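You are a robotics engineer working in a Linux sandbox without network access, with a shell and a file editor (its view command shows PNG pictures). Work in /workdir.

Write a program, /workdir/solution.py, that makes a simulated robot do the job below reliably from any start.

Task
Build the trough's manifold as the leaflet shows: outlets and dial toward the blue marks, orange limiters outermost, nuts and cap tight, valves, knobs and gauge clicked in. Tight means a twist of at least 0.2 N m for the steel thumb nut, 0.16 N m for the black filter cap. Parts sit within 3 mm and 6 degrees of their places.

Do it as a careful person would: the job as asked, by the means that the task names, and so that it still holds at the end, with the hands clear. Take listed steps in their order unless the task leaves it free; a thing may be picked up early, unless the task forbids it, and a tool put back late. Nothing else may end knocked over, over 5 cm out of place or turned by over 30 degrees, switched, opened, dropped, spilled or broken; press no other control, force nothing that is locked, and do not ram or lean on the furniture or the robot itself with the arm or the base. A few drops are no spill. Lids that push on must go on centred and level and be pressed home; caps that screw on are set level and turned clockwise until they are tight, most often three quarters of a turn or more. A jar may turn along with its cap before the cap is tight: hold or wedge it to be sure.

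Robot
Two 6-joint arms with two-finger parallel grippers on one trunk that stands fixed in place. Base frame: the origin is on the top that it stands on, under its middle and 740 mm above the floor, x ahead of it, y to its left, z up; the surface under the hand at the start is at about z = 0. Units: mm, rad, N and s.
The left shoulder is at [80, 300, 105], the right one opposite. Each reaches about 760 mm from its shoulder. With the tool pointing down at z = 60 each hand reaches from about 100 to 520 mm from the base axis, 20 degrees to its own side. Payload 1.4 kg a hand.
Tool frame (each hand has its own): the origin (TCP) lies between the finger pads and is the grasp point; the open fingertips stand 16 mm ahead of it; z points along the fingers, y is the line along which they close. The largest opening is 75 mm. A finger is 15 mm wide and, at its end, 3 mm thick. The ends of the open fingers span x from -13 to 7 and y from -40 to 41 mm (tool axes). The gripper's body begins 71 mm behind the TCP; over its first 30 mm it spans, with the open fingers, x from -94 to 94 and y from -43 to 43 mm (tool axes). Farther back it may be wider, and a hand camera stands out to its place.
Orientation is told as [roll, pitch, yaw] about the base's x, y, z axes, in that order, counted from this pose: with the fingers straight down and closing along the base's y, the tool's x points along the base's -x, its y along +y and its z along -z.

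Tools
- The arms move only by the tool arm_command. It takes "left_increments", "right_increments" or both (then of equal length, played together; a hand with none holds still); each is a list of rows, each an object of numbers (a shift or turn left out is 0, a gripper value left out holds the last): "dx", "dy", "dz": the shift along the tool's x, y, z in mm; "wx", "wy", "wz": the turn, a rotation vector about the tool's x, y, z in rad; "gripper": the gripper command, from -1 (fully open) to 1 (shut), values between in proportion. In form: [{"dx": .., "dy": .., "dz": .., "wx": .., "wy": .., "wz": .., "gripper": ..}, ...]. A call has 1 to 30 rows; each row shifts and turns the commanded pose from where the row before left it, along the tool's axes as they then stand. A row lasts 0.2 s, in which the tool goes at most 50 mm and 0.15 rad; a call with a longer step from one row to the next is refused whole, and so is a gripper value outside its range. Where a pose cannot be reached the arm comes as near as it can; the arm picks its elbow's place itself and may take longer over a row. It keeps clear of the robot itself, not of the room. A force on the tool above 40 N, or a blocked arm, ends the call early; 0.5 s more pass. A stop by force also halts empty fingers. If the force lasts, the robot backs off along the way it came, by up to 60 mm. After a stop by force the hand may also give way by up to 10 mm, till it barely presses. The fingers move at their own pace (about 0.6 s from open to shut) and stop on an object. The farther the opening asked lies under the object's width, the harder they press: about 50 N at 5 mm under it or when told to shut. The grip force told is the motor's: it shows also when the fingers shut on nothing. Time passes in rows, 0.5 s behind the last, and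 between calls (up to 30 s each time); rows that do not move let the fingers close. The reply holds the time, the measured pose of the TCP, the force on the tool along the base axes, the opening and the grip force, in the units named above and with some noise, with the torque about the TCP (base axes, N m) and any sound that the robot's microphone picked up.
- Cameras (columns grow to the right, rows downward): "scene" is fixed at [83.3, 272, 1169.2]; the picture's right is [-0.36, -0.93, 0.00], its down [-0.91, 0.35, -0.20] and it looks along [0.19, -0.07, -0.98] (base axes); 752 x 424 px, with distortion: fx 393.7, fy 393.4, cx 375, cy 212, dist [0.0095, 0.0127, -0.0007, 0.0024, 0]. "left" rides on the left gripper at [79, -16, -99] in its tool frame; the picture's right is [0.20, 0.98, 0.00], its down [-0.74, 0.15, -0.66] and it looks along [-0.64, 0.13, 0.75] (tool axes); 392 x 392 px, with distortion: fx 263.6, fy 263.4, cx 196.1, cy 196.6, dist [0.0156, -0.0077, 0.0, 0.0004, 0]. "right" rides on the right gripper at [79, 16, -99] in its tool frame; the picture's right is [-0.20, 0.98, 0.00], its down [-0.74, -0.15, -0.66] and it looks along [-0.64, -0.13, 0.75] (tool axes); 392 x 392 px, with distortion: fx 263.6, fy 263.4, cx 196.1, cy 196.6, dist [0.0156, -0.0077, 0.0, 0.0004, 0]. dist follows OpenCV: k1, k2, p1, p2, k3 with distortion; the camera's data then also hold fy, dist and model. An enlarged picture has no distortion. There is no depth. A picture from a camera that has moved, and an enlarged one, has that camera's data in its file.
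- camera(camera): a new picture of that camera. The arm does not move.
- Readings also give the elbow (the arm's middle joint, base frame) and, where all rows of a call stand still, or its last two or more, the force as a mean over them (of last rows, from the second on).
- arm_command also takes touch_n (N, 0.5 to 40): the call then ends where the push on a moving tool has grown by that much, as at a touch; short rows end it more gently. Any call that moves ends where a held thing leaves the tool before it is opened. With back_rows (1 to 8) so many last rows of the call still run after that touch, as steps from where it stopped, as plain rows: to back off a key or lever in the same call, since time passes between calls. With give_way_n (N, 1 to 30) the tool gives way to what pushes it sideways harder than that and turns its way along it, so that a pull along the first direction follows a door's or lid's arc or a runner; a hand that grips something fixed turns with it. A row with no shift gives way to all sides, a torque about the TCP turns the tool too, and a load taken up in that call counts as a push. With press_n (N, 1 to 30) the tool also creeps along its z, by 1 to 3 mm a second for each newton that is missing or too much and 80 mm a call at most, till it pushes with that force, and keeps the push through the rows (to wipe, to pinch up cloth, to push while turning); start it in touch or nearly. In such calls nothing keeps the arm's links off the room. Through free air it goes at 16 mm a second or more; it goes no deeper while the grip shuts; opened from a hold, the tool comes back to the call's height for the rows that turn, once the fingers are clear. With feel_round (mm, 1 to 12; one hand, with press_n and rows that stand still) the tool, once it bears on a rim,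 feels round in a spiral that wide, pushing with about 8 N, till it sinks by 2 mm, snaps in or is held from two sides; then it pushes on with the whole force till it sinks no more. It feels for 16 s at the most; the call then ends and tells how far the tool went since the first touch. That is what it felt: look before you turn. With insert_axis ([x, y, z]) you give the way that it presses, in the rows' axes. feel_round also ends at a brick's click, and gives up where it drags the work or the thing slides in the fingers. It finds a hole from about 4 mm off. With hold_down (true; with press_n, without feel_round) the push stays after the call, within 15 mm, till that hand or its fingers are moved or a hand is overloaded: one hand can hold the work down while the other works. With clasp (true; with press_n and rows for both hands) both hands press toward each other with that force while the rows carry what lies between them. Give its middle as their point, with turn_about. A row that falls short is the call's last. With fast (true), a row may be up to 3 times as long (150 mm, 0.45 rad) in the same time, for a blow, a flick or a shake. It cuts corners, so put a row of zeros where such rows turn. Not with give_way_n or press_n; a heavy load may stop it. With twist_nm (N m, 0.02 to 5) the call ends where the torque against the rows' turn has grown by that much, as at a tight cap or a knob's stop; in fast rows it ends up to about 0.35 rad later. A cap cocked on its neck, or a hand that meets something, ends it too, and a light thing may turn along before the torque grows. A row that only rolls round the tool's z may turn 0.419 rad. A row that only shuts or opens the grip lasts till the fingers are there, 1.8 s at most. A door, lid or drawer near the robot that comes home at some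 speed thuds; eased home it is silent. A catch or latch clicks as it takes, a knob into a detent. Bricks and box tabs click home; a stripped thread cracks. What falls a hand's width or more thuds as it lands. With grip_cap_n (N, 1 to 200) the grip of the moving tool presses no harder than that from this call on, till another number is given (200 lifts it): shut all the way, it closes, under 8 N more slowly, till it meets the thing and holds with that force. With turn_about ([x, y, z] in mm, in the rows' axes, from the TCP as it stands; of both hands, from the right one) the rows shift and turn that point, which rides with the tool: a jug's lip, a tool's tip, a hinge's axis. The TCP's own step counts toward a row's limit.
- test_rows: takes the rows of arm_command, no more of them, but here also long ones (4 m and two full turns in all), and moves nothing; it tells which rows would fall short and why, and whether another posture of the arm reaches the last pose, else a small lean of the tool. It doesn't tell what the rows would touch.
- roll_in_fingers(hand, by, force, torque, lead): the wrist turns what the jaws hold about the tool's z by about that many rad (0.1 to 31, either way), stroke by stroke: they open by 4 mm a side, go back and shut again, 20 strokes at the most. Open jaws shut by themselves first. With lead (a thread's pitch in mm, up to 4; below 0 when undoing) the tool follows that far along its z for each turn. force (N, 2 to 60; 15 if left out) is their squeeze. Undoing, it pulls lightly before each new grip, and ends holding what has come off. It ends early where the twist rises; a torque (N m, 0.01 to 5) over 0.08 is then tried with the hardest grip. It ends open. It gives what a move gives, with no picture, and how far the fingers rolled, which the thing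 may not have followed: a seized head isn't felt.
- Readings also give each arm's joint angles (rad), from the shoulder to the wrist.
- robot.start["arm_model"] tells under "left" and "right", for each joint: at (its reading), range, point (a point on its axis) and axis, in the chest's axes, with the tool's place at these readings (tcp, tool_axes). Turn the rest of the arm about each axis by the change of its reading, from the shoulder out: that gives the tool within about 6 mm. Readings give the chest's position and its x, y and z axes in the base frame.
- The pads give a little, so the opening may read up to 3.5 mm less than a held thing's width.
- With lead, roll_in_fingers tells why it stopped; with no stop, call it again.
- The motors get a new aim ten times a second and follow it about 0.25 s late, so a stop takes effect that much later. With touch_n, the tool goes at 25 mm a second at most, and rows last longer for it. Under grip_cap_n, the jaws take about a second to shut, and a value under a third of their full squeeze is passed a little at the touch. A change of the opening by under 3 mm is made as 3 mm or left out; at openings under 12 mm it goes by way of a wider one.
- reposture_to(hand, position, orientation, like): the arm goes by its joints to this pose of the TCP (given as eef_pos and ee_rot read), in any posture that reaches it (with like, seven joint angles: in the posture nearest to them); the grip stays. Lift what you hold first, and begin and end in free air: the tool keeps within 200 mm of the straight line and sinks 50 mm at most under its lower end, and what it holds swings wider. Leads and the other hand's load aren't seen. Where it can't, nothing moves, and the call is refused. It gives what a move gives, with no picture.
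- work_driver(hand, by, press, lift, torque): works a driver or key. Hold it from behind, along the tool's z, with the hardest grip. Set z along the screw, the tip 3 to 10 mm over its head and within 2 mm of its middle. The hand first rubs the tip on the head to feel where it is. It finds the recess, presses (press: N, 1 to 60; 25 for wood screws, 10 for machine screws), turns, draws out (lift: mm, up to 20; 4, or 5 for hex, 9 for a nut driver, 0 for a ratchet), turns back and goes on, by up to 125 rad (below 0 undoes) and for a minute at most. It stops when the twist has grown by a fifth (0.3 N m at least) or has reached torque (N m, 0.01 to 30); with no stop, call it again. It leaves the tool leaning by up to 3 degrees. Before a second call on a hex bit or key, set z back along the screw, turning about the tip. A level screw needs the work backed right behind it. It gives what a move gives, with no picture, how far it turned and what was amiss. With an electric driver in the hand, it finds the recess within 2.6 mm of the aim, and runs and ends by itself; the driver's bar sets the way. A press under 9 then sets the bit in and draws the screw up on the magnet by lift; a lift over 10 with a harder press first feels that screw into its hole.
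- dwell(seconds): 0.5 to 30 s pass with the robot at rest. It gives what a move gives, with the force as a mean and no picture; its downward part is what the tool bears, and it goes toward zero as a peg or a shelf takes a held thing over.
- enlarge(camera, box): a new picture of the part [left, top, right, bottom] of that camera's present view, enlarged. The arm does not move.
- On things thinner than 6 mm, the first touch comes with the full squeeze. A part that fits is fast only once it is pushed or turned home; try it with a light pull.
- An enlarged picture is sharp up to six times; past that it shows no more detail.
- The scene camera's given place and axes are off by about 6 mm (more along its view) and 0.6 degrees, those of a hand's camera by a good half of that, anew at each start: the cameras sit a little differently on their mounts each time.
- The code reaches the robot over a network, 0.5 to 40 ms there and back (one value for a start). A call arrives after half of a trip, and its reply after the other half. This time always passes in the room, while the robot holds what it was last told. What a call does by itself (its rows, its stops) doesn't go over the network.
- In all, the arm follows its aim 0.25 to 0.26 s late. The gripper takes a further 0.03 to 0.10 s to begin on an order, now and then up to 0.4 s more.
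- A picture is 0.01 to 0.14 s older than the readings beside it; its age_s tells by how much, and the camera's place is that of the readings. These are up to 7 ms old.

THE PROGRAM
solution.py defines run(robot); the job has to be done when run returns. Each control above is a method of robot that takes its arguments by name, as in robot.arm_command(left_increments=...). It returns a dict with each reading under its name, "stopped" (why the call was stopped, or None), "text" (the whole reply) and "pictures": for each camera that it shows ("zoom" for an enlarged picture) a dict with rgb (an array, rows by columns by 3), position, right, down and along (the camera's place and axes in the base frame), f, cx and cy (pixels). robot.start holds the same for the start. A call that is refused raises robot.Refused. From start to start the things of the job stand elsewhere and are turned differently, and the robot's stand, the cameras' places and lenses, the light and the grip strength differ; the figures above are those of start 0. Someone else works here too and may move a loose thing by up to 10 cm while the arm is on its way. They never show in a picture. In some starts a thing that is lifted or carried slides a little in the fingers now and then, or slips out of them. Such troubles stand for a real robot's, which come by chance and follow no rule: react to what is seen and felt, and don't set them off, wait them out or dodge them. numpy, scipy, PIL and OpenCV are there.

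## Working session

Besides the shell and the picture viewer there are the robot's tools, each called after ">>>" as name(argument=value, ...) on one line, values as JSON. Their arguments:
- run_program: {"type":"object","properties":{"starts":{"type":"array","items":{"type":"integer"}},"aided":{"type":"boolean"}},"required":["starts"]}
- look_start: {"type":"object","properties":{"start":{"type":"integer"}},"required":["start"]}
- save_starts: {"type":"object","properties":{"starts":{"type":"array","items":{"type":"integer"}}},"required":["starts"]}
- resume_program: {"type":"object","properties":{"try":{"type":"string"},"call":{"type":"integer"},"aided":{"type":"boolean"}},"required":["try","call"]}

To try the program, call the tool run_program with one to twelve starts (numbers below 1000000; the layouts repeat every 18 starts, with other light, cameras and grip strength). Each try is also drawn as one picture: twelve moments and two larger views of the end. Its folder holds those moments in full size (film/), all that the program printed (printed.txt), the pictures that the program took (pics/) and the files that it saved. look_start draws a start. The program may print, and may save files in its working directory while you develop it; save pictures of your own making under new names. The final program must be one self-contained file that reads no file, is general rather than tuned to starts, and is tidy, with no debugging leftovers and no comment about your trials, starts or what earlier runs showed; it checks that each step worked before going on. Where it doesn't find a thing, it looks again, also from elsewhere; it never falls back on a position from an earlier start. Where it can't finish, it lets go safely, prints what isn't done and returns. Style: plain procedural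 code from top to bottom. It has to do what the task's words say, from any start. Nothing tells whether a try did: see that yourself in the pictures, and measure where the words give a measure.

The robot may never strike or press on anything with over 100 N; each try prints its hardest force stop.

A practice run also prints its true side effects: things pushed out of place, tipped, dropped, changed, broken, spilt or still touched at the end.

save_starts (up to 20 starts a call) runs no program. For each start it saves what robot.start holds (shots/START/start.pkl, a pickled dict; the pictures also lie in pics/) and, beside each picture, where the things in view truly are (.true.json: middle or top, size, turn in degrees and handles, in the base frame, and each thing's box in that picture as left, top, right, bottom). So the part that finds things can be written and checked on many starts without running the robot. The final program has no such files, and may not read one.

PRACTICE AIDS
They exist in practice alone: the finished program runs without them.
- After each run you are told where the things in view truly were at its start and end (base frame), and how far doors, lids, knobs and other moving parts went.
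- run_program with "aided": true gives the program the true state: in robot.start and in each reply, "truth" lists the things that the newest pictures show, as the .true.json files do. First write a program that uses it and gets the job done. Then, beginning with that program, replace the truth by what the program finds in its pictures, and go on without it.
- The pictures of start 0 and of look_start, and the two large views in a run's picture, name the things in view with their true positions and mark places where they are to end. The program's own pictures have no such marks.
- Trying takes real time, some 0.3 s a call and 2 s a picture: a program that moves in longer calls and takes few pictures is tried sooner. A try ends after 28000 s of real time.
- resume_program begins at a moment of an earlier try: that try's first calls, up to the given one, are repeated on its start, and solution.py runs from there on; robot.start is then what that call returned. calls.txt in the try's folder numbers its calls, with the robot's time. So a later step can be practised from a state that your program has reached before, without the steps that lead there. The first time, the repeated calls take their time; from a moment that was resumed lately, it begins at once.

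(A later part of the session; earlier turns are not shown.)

View /tmp/a.png

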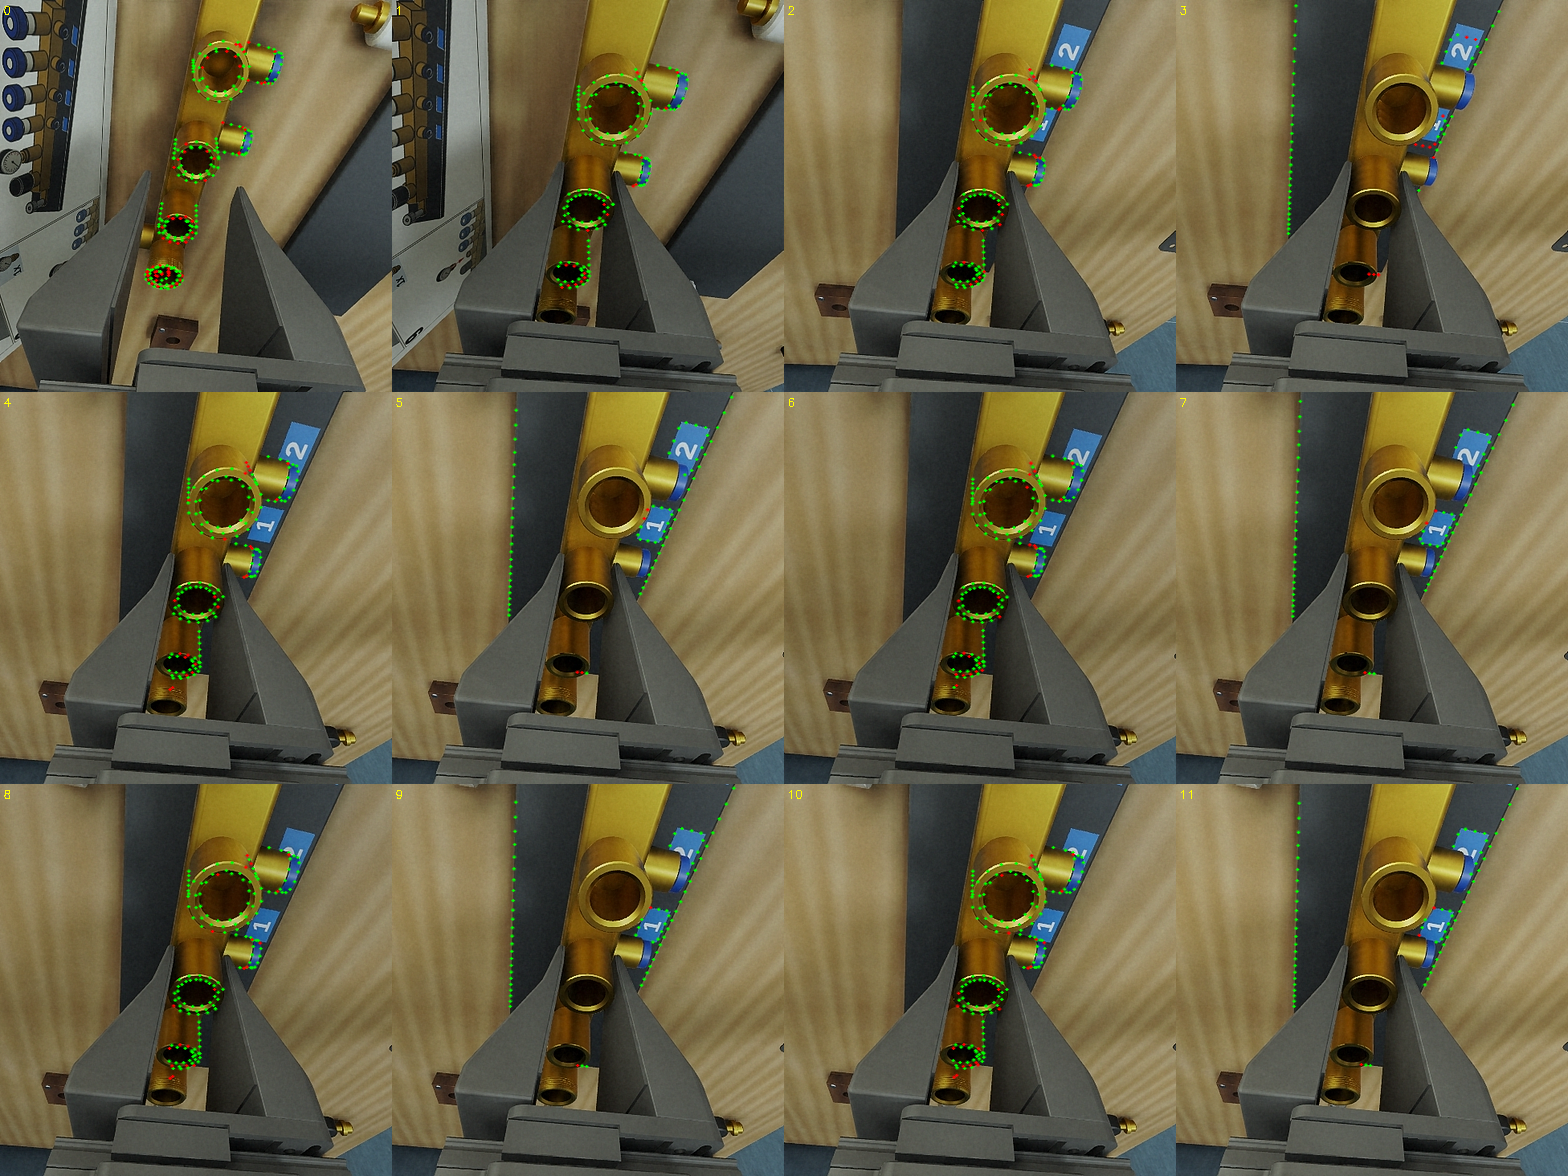

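```bash
cd /workdir && ls src dev ck runs | head -100 && wc -l src/*.py
```

```text
ck:
015_start0_survey.pkl
015_start10_survey.pkl
015_start11_survey.pkl
015_start5_survey.pkl
015_start7_survey.pkl
016_start0_pipe.pkl

dev:
base.py
cal1.py
cal2.py
cal3.py
cal4.py
dbg.py
e1.py
e2.py
e3.py
e4.py
h.py
kin.py
mk.sh
mont.py
ortho.py
parfit.py
shapefit.py
truth18.pkl
vis.py

runs:
002_start1
003_start7
004_start7
005_start7
006_start7
007_start1
007_start13
007_start2
008_start2
008_start20
008_start25
008_start38
008_start7
009_start6
010_start6
011_start6
012_start8
013_start0
013_start1
013_start11
013_start17
013_start5
013_start8
014_start0
014_start17
014_start5
015_start0
015_start10
015_start11
015_start17
015_start5
015_start7
016_start0

src:
p1_kin.py
p2_move.py
p3_see.py
p4_parts.py
p5_setup.py
p6_survey.py
p7_plan.py
p8_handle.py
p9_job.py
  154 src/p1_kin.py
  291 src/p2_move.py
  330 src/p3_see.py
   58 src/p4_parts.py
   86 src/p5_setup.py
  392 src/p6_survey.py
  142 src/p7_plan.py
  239 src/p8_handle.py
   12 src/p9_job.py
 1704 total
```

```bash
cd /workdir && cat src/p1_kin.py src/p2_move.py
```

```text
"""Builds the trough's manifold with two arms and their hand cameras.

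Units are mm, rad and N. A pose is a place p and a matrix R whose columns are its axes.
"""
from types import SimpleNamespace as Record

import cv2
import numpy as np
from scipy.optimize import least_squares
from scipy.spatial.transform import Rotation

X, Y, Z = np.eye(3)
DOWN = np.diag([-1.0, 1.0, -1.0])
world = Record()


class Trouble(Exception):
    """A step did not work."""


# ---------------------------------------------------------------- geometry

def unit(v):
    return v / np.maximum(np.linalg.norm(v, axis=-1, keepdims=True), 1e-9)


def length(v):
    return np.linalg.norm(v, axis=-1)


def rot(axis, angle):
    """Turns about base axis 0, 1 or 2, for one angle or many."""
    angle = np.asarray(angle, float)
    R = np.zeros(angle.shape + (3, 3))
    i, j = (axis + 1) % 3, (axis + 2) % 3
    R[..., axis, axis] = 1
    R[..., i, i] = R[..., j, j] = np.cos(angle)
    R[..., j, i] = np.sin(angle)
    R[..., i, j] = -np.sin(angle)
    return R


def turn(vector):
    return Rotation.from_rotvec(vector).as_matrix()


def turn_vector(R):
    return Rotation.from_matrix(R).as_rotvec()


def swing(a, b):
    """The least turn that takes direction a to direction b."""
    return turn(unit(np.cross(a, b)) * np.arccos(np.clip(a @ b, -1, 1)))


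def apply(R, v):
    return (R @ np.asarray(v, float)[..., None])[..., 0]


def wrap(angle):
    return (angle + np.pi) % (2 * np.pi) - np.pi


def heading(v):
    return np.arctan2(v[..., 1], v[..., 0])


# ---------------------------------------------------------------- kinematics

# Joints: base, shoulder, elbow, wrist pitch, wrist yaw, roll.
LOW = np.array([-2.55, -1.5, 0.38, -1.51, -1.5, -2.03])
HIGH = np.array([2.55, 2.02, 3.02, 1.51, 1.5, 2.03])
SHOULDER, UPPER, FORE, WRIST = [20, 0, 105], [0, 0, 264], [-60, 0, 245], [0, 0, 74]
TOOL = np.array([44, 0, 166.3])
MASS = np.array([1.4, 1.0, 0.7, 0.8])
CARRIED_BY = np.array([[1, 1, 1, 1], [1, 1, 1, 1], [0, 1, 1, 1],
                       [0, 0, 1, 1], [0, 0, 0, 1], [0, 0, 0, 1]])

# An arm's errors: 6 joint offsets, 6 sags per N m, the camera's shift and turn on its mount.
ERROR_MEAN = np.r_[np.zeros(6), 0, 0.0005, 0.0025, 0.002, 0.006, 0, np.zeros(6)]
ERROR_SPREAD = np.r_[0.01, 0.01, 0.02, 0.04, 0.04, 0.06, 1e-6, 0.001, 0.002, 0.003, 0.005, 0.005,
                     3, 3, 3, 0.005, 0.005, 0.005]


def chain(arm, q):
    """The joints' places and axes and the tool's pose, for one set of angles or many."""
    q = np.asarray(q, float)
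    base = rot(2, q[..., 0])
    upper = base @ rot(1, q[..., 1])
    fore = upper @ rot(1, q[..., 2])
    wrist = fore @ rot(1, q[..., 3])
    R = wrist @ rot(0, q[..., 4]) @ rot(2, q[..., 5])
    shoulder = arm.base + base @ SHOULDER
    elbow = shoulder + upper @ UPPER
    pitch = elbow + fore @ FORE
    yaw = pitch + wrist @ WRIST
    places = np.stack([arm.base + 0 * yaw, shoulder, elbow, pitch, yaw, yaw], -2)
    across = base[..., 1]
    axes = np.stack([base[..., 2], across, across, across, wrist[..., 0], R[..., 2]], -2)
    return places, axes, yaw + R @ TOOL, R


def tool_pose(arm, q):
    return chain(arm, q)[2:]


def solve(arm, p, R):
    """The joint angles for a tool pose (or many); not a number where it is out of reach."""
    w = p - R @ TOOL - arm.base
    base = heading(w)
    local = rot(2, -base) @ R
    slope = np.arctan2(local[..., 0, 2], local[..., 2, 2]) % (2 * np.pi)
    r = length(w[..., :2]) - SHOULDER[0] - WRIST[2] * np.sin(slope)
    z = w[..., 2] - SHOULDER[2] - WRIST[2] * np.cos(slope)
    a, b = UPPER[2], length(FORE)
    with np.errstate(invalid="ignore"):
        bend = np.arccos((r * r + z * z - a * a - b * b) / (2 * a * b))
    shoulder = np.arctan2(r, z) - np.arctan2(b * np.sin(bend), a + b * np.cos(bend))
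    elbow = bend - np.arctan2(FORE[0], FORE[2])
    return np.stack([base, shoulder, elbow, slope - shoulder - elbow,
                     -np.arcsin(np.clip(local[..., 1, 2], -1, 1)),
                     np.arctan2(local[..., 1, 0], local[..., 1, 1])], -1)


def jacobian(arm, q):
    places, axes, p, _ = chain(arm, q)
    return np.vstack([np.cross(axes, p - places).T, axes.T])


def weight_torques(arm, q):
    places, axes, p, R = chain(arm, q)
    middles = np.stack([places[..., 1:3, :].mean(-2), places[..., 2:4, :].mean(-2),
                        places[..., 4, :], p + R @ [-40, 0, -110]], -2)
    levers = middles[..., None, :, :] - places[..., :, None, :]
    moments = (levers * (CARRIED_BY * MASS)[..., None]).sum(-2)
    return (np.cross(moments, -0.00981 * Z) * axes).sum(-1)


def true_angles(arm, q, errors=None):
    """Where the joints truly stand when the motors read q."""
    errors = arm.errors if errors is None else errors
    return q + errors[:6] + errors[6:12] * weight_torques(arm, q)


def motor_angles(arm, q):
    """What the motors have to read for the joints to stand truly at q."""
    guess = q - (true_angles(arm, q) - q)
    return guess - (true_angles(arm, guess) - q)


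def joint_margin(arm, q):
    """How far the nearest joint is from its stop; below 0 where it can't be reached."""
    q = motor_angles(arm, q)
    return np.nan_to_num(np.minimum(q - LOW, HIGH - q).min(-1), nan=-1)


# ---------------------------------------------------------------- what the arms must not hit

# Balls that fill a finger: x, z, radius, and the gap they should keep.
FINGER_BALLS = np.array([
    [5.5, 14.5, 1.5, 0], [0, 14.5, 1.5, 0], [-6.5, 14.5, 1.5, 0],
    [4.5, 6, 2.5, 0], [-4, 6, 2.5, 0], [-13, 6, 2.5, 1], [4, -2, 3, 0], [-8, -2, 3, 0], [-19, -2, 3, 1],
    [3, -10, 4, 0], [-11, -10, 4, 0], [-25, -10, 4, 2], [1, -22, 6, 1], [-16, -22, 6, 1], [-33, -22, 6, 2],
    [-1, -36, 8, 2], [-22, -36, 8, 2], [-44, -36, 8, 3], [-3, -52, 10, 3], [-30, -52, 10, 3],
    [-58, -52, 10, 3], [-4, -66, 11, 3], [-74, -60, 10, 3], [-89, -64, 10, 3]])
# Balls round the gripper's body and its camera: x, y toward the camera's side, z, radius.
BODY_BALLS = np.array([
    [-22, 22, -84, 30], [-22, -22, -84, 30], [-68, 22, -84, 30], [-68, -22, -84, 30],
    [-44, 0, -120, 42], [-44, 0, -165, 48], [79, 16, -99, 26], [48, 13, -112, 16], [18, 10, -124, 16]])
PARKED = np.array([0, -0.75, 1.75, 1.4, 0, 0])
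LEAFLET_FOOT, LEAFLET_LEAN, LEAFLET_HALF = 210, 0.7, 210


def hand_balls(arm, width, load):
    """Middles (in the tool's axes) and radii of the hand and of what it carries."""
    x, z, radius, gap = FINGER_BALLS.T
    fingers = [np.stack([x, side * (width / 2 + radius), z, radius + gap], 1) for side in (1, -1)]
    balls = np.vstack(fingers + [BODY_BALLS * [1, -arm.side, 1, 1]] + ([] if load is None else [load]))
    return balls[:, :3], balls[:, 3]


def arm_balls(arm, q, width, load=None):
    """Middles and radii of the hand, its load, the forearm and the upper arm."""
    places, _, p, R = chain(arm, q)
    middles, radii = hand_balls(arm, width, load)
    hand = p[..., None, :] + middles @ np.swapaxes(R, -1, -2)
    weights = np.array([[0, 0, 1], [0, .25, .75], [0, .5, .5], [0, .75, .25], [0, 1, 0],
                        [.2, .8, 0], [.4, .6, 0], [.6, .4, 0], [.8, .2, 0], [1, 0, 0]])
    return np.concatenate([hand, weights @ places[..., 1:4, :]], -2), np.r_[radii, [50] * 5, [42] * 5]


def block(a, b, radius, top):
    """An obstacle: all that lies within radius of the stretch a-b, up to a height."""
    return np.r_[a[:2], b[:2], radius, top]


def block_gaps(points, blocks):
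    """The distance of each point to the nearest block, or 99 if that is less."""
    flat = points.reshape(-1, 3)
    gap = np.full(len(flat), 99.0)
    x, y, z = np.ascontiguousarray(flat.T)
    for ax, ay, bx, by, radius, top in blocks:
        dx, dy = bx - ax, by - ay
        near = np.flatnonzero((z < top + 80) & (abs(x - ax - dx / 2) < abs(dx) / 2 + radius + 80)
                              & (abs(y - ay - dy / 2) < abs(dy) / 2 + radius + 80))
        u, v = x[near] - ax, y[near] - ay
        along = np.clip((u * dx + v * dy) / (dx * dx + dy * dy + 1e-9), 0, 1)
        beside, above = np.hypot(u - along * dx, v - along * dy) - radius, z[near] - top
        outside = np.hypot(np.maximum(beside, 0), np.maximum(above, 0))
        gap[near] = np.minimum(gap[near], outside + np.minimum(np.maximum(beside, above), 0))
    return gap.reshape(points.shape[:-1])


def room_gaps(points):
    """The distance of each point to the bench top, the walls and the leaflet."""
    gap = points[..., 2]
    if world.board is None:
        return gap
    x, y, z = np.moveaxis((points - world.board.p * [1, 1, 0]) @ world.board.R, -1, 0)
    before = (LEAFLET_FOOT - 6 + LEAFLET_LEAN * z - x) / np.hypot(1, LEAFLET_LEAN)
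    leaflet = np.maximum(np.maximum(before, abs(y - world.leaflet_y) - LEAFLET_HALF - 5), z - 280)
    return np.minimum(np.minimum(gap, leaflet), np.minimum(570 - y, 400 - x))


def clearance(arm, q, width, load=None, skip=()):
    """The least gap between the arm and anything else, the other arm being parked."""
    middles, radii = arm_balls(arm, q, width, load)
    gaps = np.minimum(room_gaps(middles), block_gaps(middles, obstacles(skip))) - radii
    coarse = np.r_[1, 15, 23, 25, 39, 47:len(radii)]
    hand = coarse[:-10]
    own = length(middles[..., hand, None, :] - middles[..., None, -5:, :]) - radii[hand, None] - radii[-5:]
    other_middles, other_radii = (balls[len(FINGER_BALLS) * 2 - 1:] for balls in arm_balls(arm.other, PARKED, 75))
    other = length(middles[..., coarse, None, :] - other_middles) - radii[coarse, None] - other_radii - 25
    return np.minimum(gaps[..., :-3].min(-1), np.minimum(own.min((-1, -2)), other.min((-1, -2))))


def room_for(arm, p, R, width, load=None, skip=()):
    """Joint angles and clearance for many tool poses; the clearance is -99 where out of reach."""
    q = solve(arm, p, R)
    gap = np.full(len(q), -99.0)
    reached = joint_margin(arm, q) > 0
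    if reached.any():
        gap[reached] = clearance(arm, q[reached], width, load, skip)
    return q, gap


# ---------------------------------------------------------------- moving

STICTION = np.array([0.007, 0.016, 0.015, 0.012, 0.009, 0.008])
SHOULDER_JOINT = np.eye(6)[1]


def take_readings(reply):
    """Keeps what a reply tells of both arms."""
    for arm in world.arms:
        R = Rotation.from_euler("xyz", reply[arm.name + "_ee_rot"]).as_matrix() @ DOWN
        arm.read = solve(arm, np.array(reply[arm.name + "_eef_pos"]), R)
        arm.width = reply[arm.name + "_grip_width"]
        arm.force = np.array(reply[arm.name + "_contact_force"])
        locate(arm)
    world.reply = reply
    return reply


def locate(arm):
    """Works out where the hand truly is."""
    arm.q = true_angles(arm, arm.read)
    arm.p, arm.R = tool_pose(arm, arm.q)


def rows_between(arm, a, b, stride):
    """Rows that take the command from the motor angles a to b."""
    (pa, pb), (Ra, Rb) = tool_pose(arm, [a, b])
    count = max(length(pb - pa) / stride, length(turn_vector(Ra.T @ Rb)) / 0.14, abs(b - a).max() / 0.2)
    for count in range(int(count) + 1, 999):
        p, R = tool_pose(arm, np.linspace(a, b, count + 1))
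        back = np.swapaxes(R[:-1], 1, 2)
        shifts, turns = apply(back, np.diff(p, axis=0)), turn_vector(back @ R[1:])
        if length(shifts).max() < 49 and length(turns).max() < 0.148:
            return [dict(zip(("dx", "dy", "dz", "wx", "wy", "wz"), map(float, row)))
                    for row in np.hstack([shifts, turns])]


def send(arm, aims, stride=45, opening=None, **options):
    """Leads the motors through the given angles. Returns the reply."""
    rows = []
    for aim in aims:
        rows += rows_between(arm, arm.aim, aim, stride)
        arm.aim = np.array(aim)
    if opening is not None:
        rows[0]["gripper"] = float(1 - opening / 37.5)
    calls = -(-len(rows) // 30)
    for i in range(calls):
        some = rows[i * len(rows) // calls:(i + 1) * len(rows) // calls]
        reply = take_readings(world.robot.arm_command(**{arm.name + "_increments": some}, **options))
        world.heard += reply["text"]
        if reply["stopped"]:
            print("   stopped:", reply["stopped"])
            arm.aim, arm.aim_known = arm.read.copy(), False
            break
    return reply


def set_opening(arm, opening, squeeze=200):
    """Moves the fingers alone."""
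    rows = [{"gripper": float(1 - opening / 37.5)}]
    take_readings(world.robot.arm_command(**{arm.name + "_increments": rows}, grip_cap_n=squeeze))


def rest(seconds):
    take_readings(world.robot.dwell(seconds=seconds))


def renew_aim(arm):
    """After a stop the command is not known; this sets it to where the arm is."""
    p, R = tool_pose(arm, arm.read)
    angles = Rotation.from_matrix(R @ DOWN).as_euler("xyz")
    aim = arm.read.copy()
    try:
        reply = world.robot.reposture_to(hand=arm.name, position=p.tolist(), orientation=angles.tolist())
    except world.robot.Refused:
        return
    take_readings(reply)
    arm.aim, arm.aim_known = aim, True


def aimed_pose(arm):
    """The pose that the hand would truly have if it followed its command exactly."""
    return tool_pose(arm, true_angles(arm, arm.aim))


def line_to(arm, p, R=None, step=12):
    """True joint angles along the straight way from the aimed pose to another."""
    p0, R0 = aimed_pose(arm)
    vector = np.zeros(3) if R is None else turn_vector(R0.T @ R)
    share = np.linspace(0, 1, int(max(length(p - p0) / step, length(vector) / 0.13)) + 2)[1:, None]
    return solve(arm, p0 + share * (p - p0), R0 @ turn(share * vector))


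def follow(arm, path, **options):
    """Goes along true joint angles as far as they can be reached."""
    reached = np.cumprod(joint_margin(arm, path) > -0.02).sum()
    if reached:
        send(arm, motor_angles(arm, path[:reached]), **options)


def way_is_clear(arm, stations, width, load):
    """Whether the joints can run from station to station; near its ends the gap may be smaller."""
    q = np.vstack([np.linspace(a, b, int(abs(b - a).max() / 0.05) + 2)
                   for a, b in zip(stations, stations[1:])])
    if joint_margin(arm, q).min() < -0.03:
        return False
    gap = clearance(arm, q, width, load)
    run = np.r_[0, np.cumsum(length(np.diff(tool_pose(arm, q)[0], axis=0)))]
    needed = np.minimum(gap[0] - 3 + 0.15 * run, gap[-1] - 3 + 0.15 * (run[-1] - run))
    return bool((gap > np.minimum(needed, 22)).all())


def travel(arm, goal, opening=None):
    """Takes the arm through free air to the true joint angles goal."""
    if goal is not PARKED and world.board is not None:
        park(arm.other)
    if not arm.aim_known:
        renew_aim(arm)
    start, load = true_angles(arm, arm.aim), load_balls(arm)
    width = max(arm.width, opening or 0)

    def raised(q, lift):
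        return q - SHOULDER_JOINT * lift / max(length(tool_pose(arm, q)[0][:2] - arm.base[:2]), 200)

    def drawn_in(q):
        return np.r_[q[0], PARKED[1:4], q[4:] * [0.3, 1]]

    ways = [[start, goal]]
    ways += [[start, raised(start, a), raised(goal, b), goal]
             for a, b in ((30, 30), (70, 30), (30, 70), (80, 80), (130, 130), (190, 190))]
    ways += [[start, raised(start, a), drawn_in(start), drawn_in(goal), raised(goal, b), goal]
             for a in (70, 0) for b in (70, 0)]
    for _ in range(60):
        middle = np.clip((start + goal) / 2 + world.random.normal(0, 0.45, 6), LOW + 0.1, HIGH - 0.1)
        lifts = world.random.uniform(0, 110, 2)
        ways.append([start, raised(start, lifts[0]), middle, raised(goal, lifts[1]), goal])
    for way in ways:
        if way_is_clear(arm, way, width, load):
            reply = send(arm, motor_angles(arm, np.array(way[1:])), opening=opening)
            if reply["stopped"]:
                raise Trouble("the arm was stopped on its way")
            return
    raise Trouble("no free way for the %s arm" % arm.name)


def park(arm):
    """Draws the arm in, high over its own base."""
    if abs(arm.q - PARKED).max() > 0.2:
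        travel(arm, PARKED)


def settle(arm, q, size=1.0):
    """Goes to the true angles q with a dying shake that frees the joints from their friction."""
    aim = motor_angles(arm, q)
    swings = np.linspace(1.7 * size, 0.3, int(10 * size)) * (-1.0) ** np.arange(int(10 * size))
    send(arm, [aim] + [aim + s * STICTION * [1, 1, -1, 1, 1, 1] for s in swings] + [aim])


def reach_of(arm, q):
    """How far the tool goes down for one rad of the shoulder."""
    places, axes, p, _ = chain(arm, q)
    return -np.cross(axes[..., 1, :], p - places[..., 1, :])[..., 2]


def over(arm, q, height):
    """The angles so much higher up: straight up where the arm can, else by the shoulder alone."""
    p, R = tool_pose(arm, q)
    straight = solve(arm, p + height * Z, R)
    swung = q - SHOULDER_JOINT * (height / np.maximum(reach_of(arm, q), 60))[..., None]
    return np.where((joint_margin(arm, straight) > 0.02)[..., None] & (straight[..., 2:3] > 0.6), straight, swung)


def poise(arm, p, R, height, size=1.0):
    """Comes to rest so high over a pose that the shoulder alone can take the hand down to it."""
    q = solve(arm, p, R)
    if joint_margin(arm, q) < -0.01:
        raise Trouble("a pose is out of reach")
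    q -= SHOULDER_JOINT * height / reach_of(arm, q)
    send(arm, [motor_angles(arm, q)], stride=14)
    settle(arm, q, size)


def sink(arm, height, tries=3):
    """Lowers the tool to a height by the shoulder alone. Returns how far above it the tool ends."""
    for attempt in range(tries):
        left = arm.p[2] - height
        if left > 0.7:
            aim = arm.aim + SHOULDER_JOINT * left / reach_of(arm, arm.q)
            aim[1] += 0 if attempt else arm.read[1] - arm.aim[1] + 0.8 * STICTION[1]
            send(arm, [aim], stride=5)
    return arm.p[2] - height


def rise(arm, height):
    if not arm.aim_known:
        renew_aim(arm)
    way = over(arm, arm.q, height) - arm.q
    lead = np.clip(0.3 * way, -0.7 * STICTION, 0.7 * STICTION)
    send(arm, motor_angles(arm, arm.q + lead + way * [[0.1], [1]]), stride=20)
```

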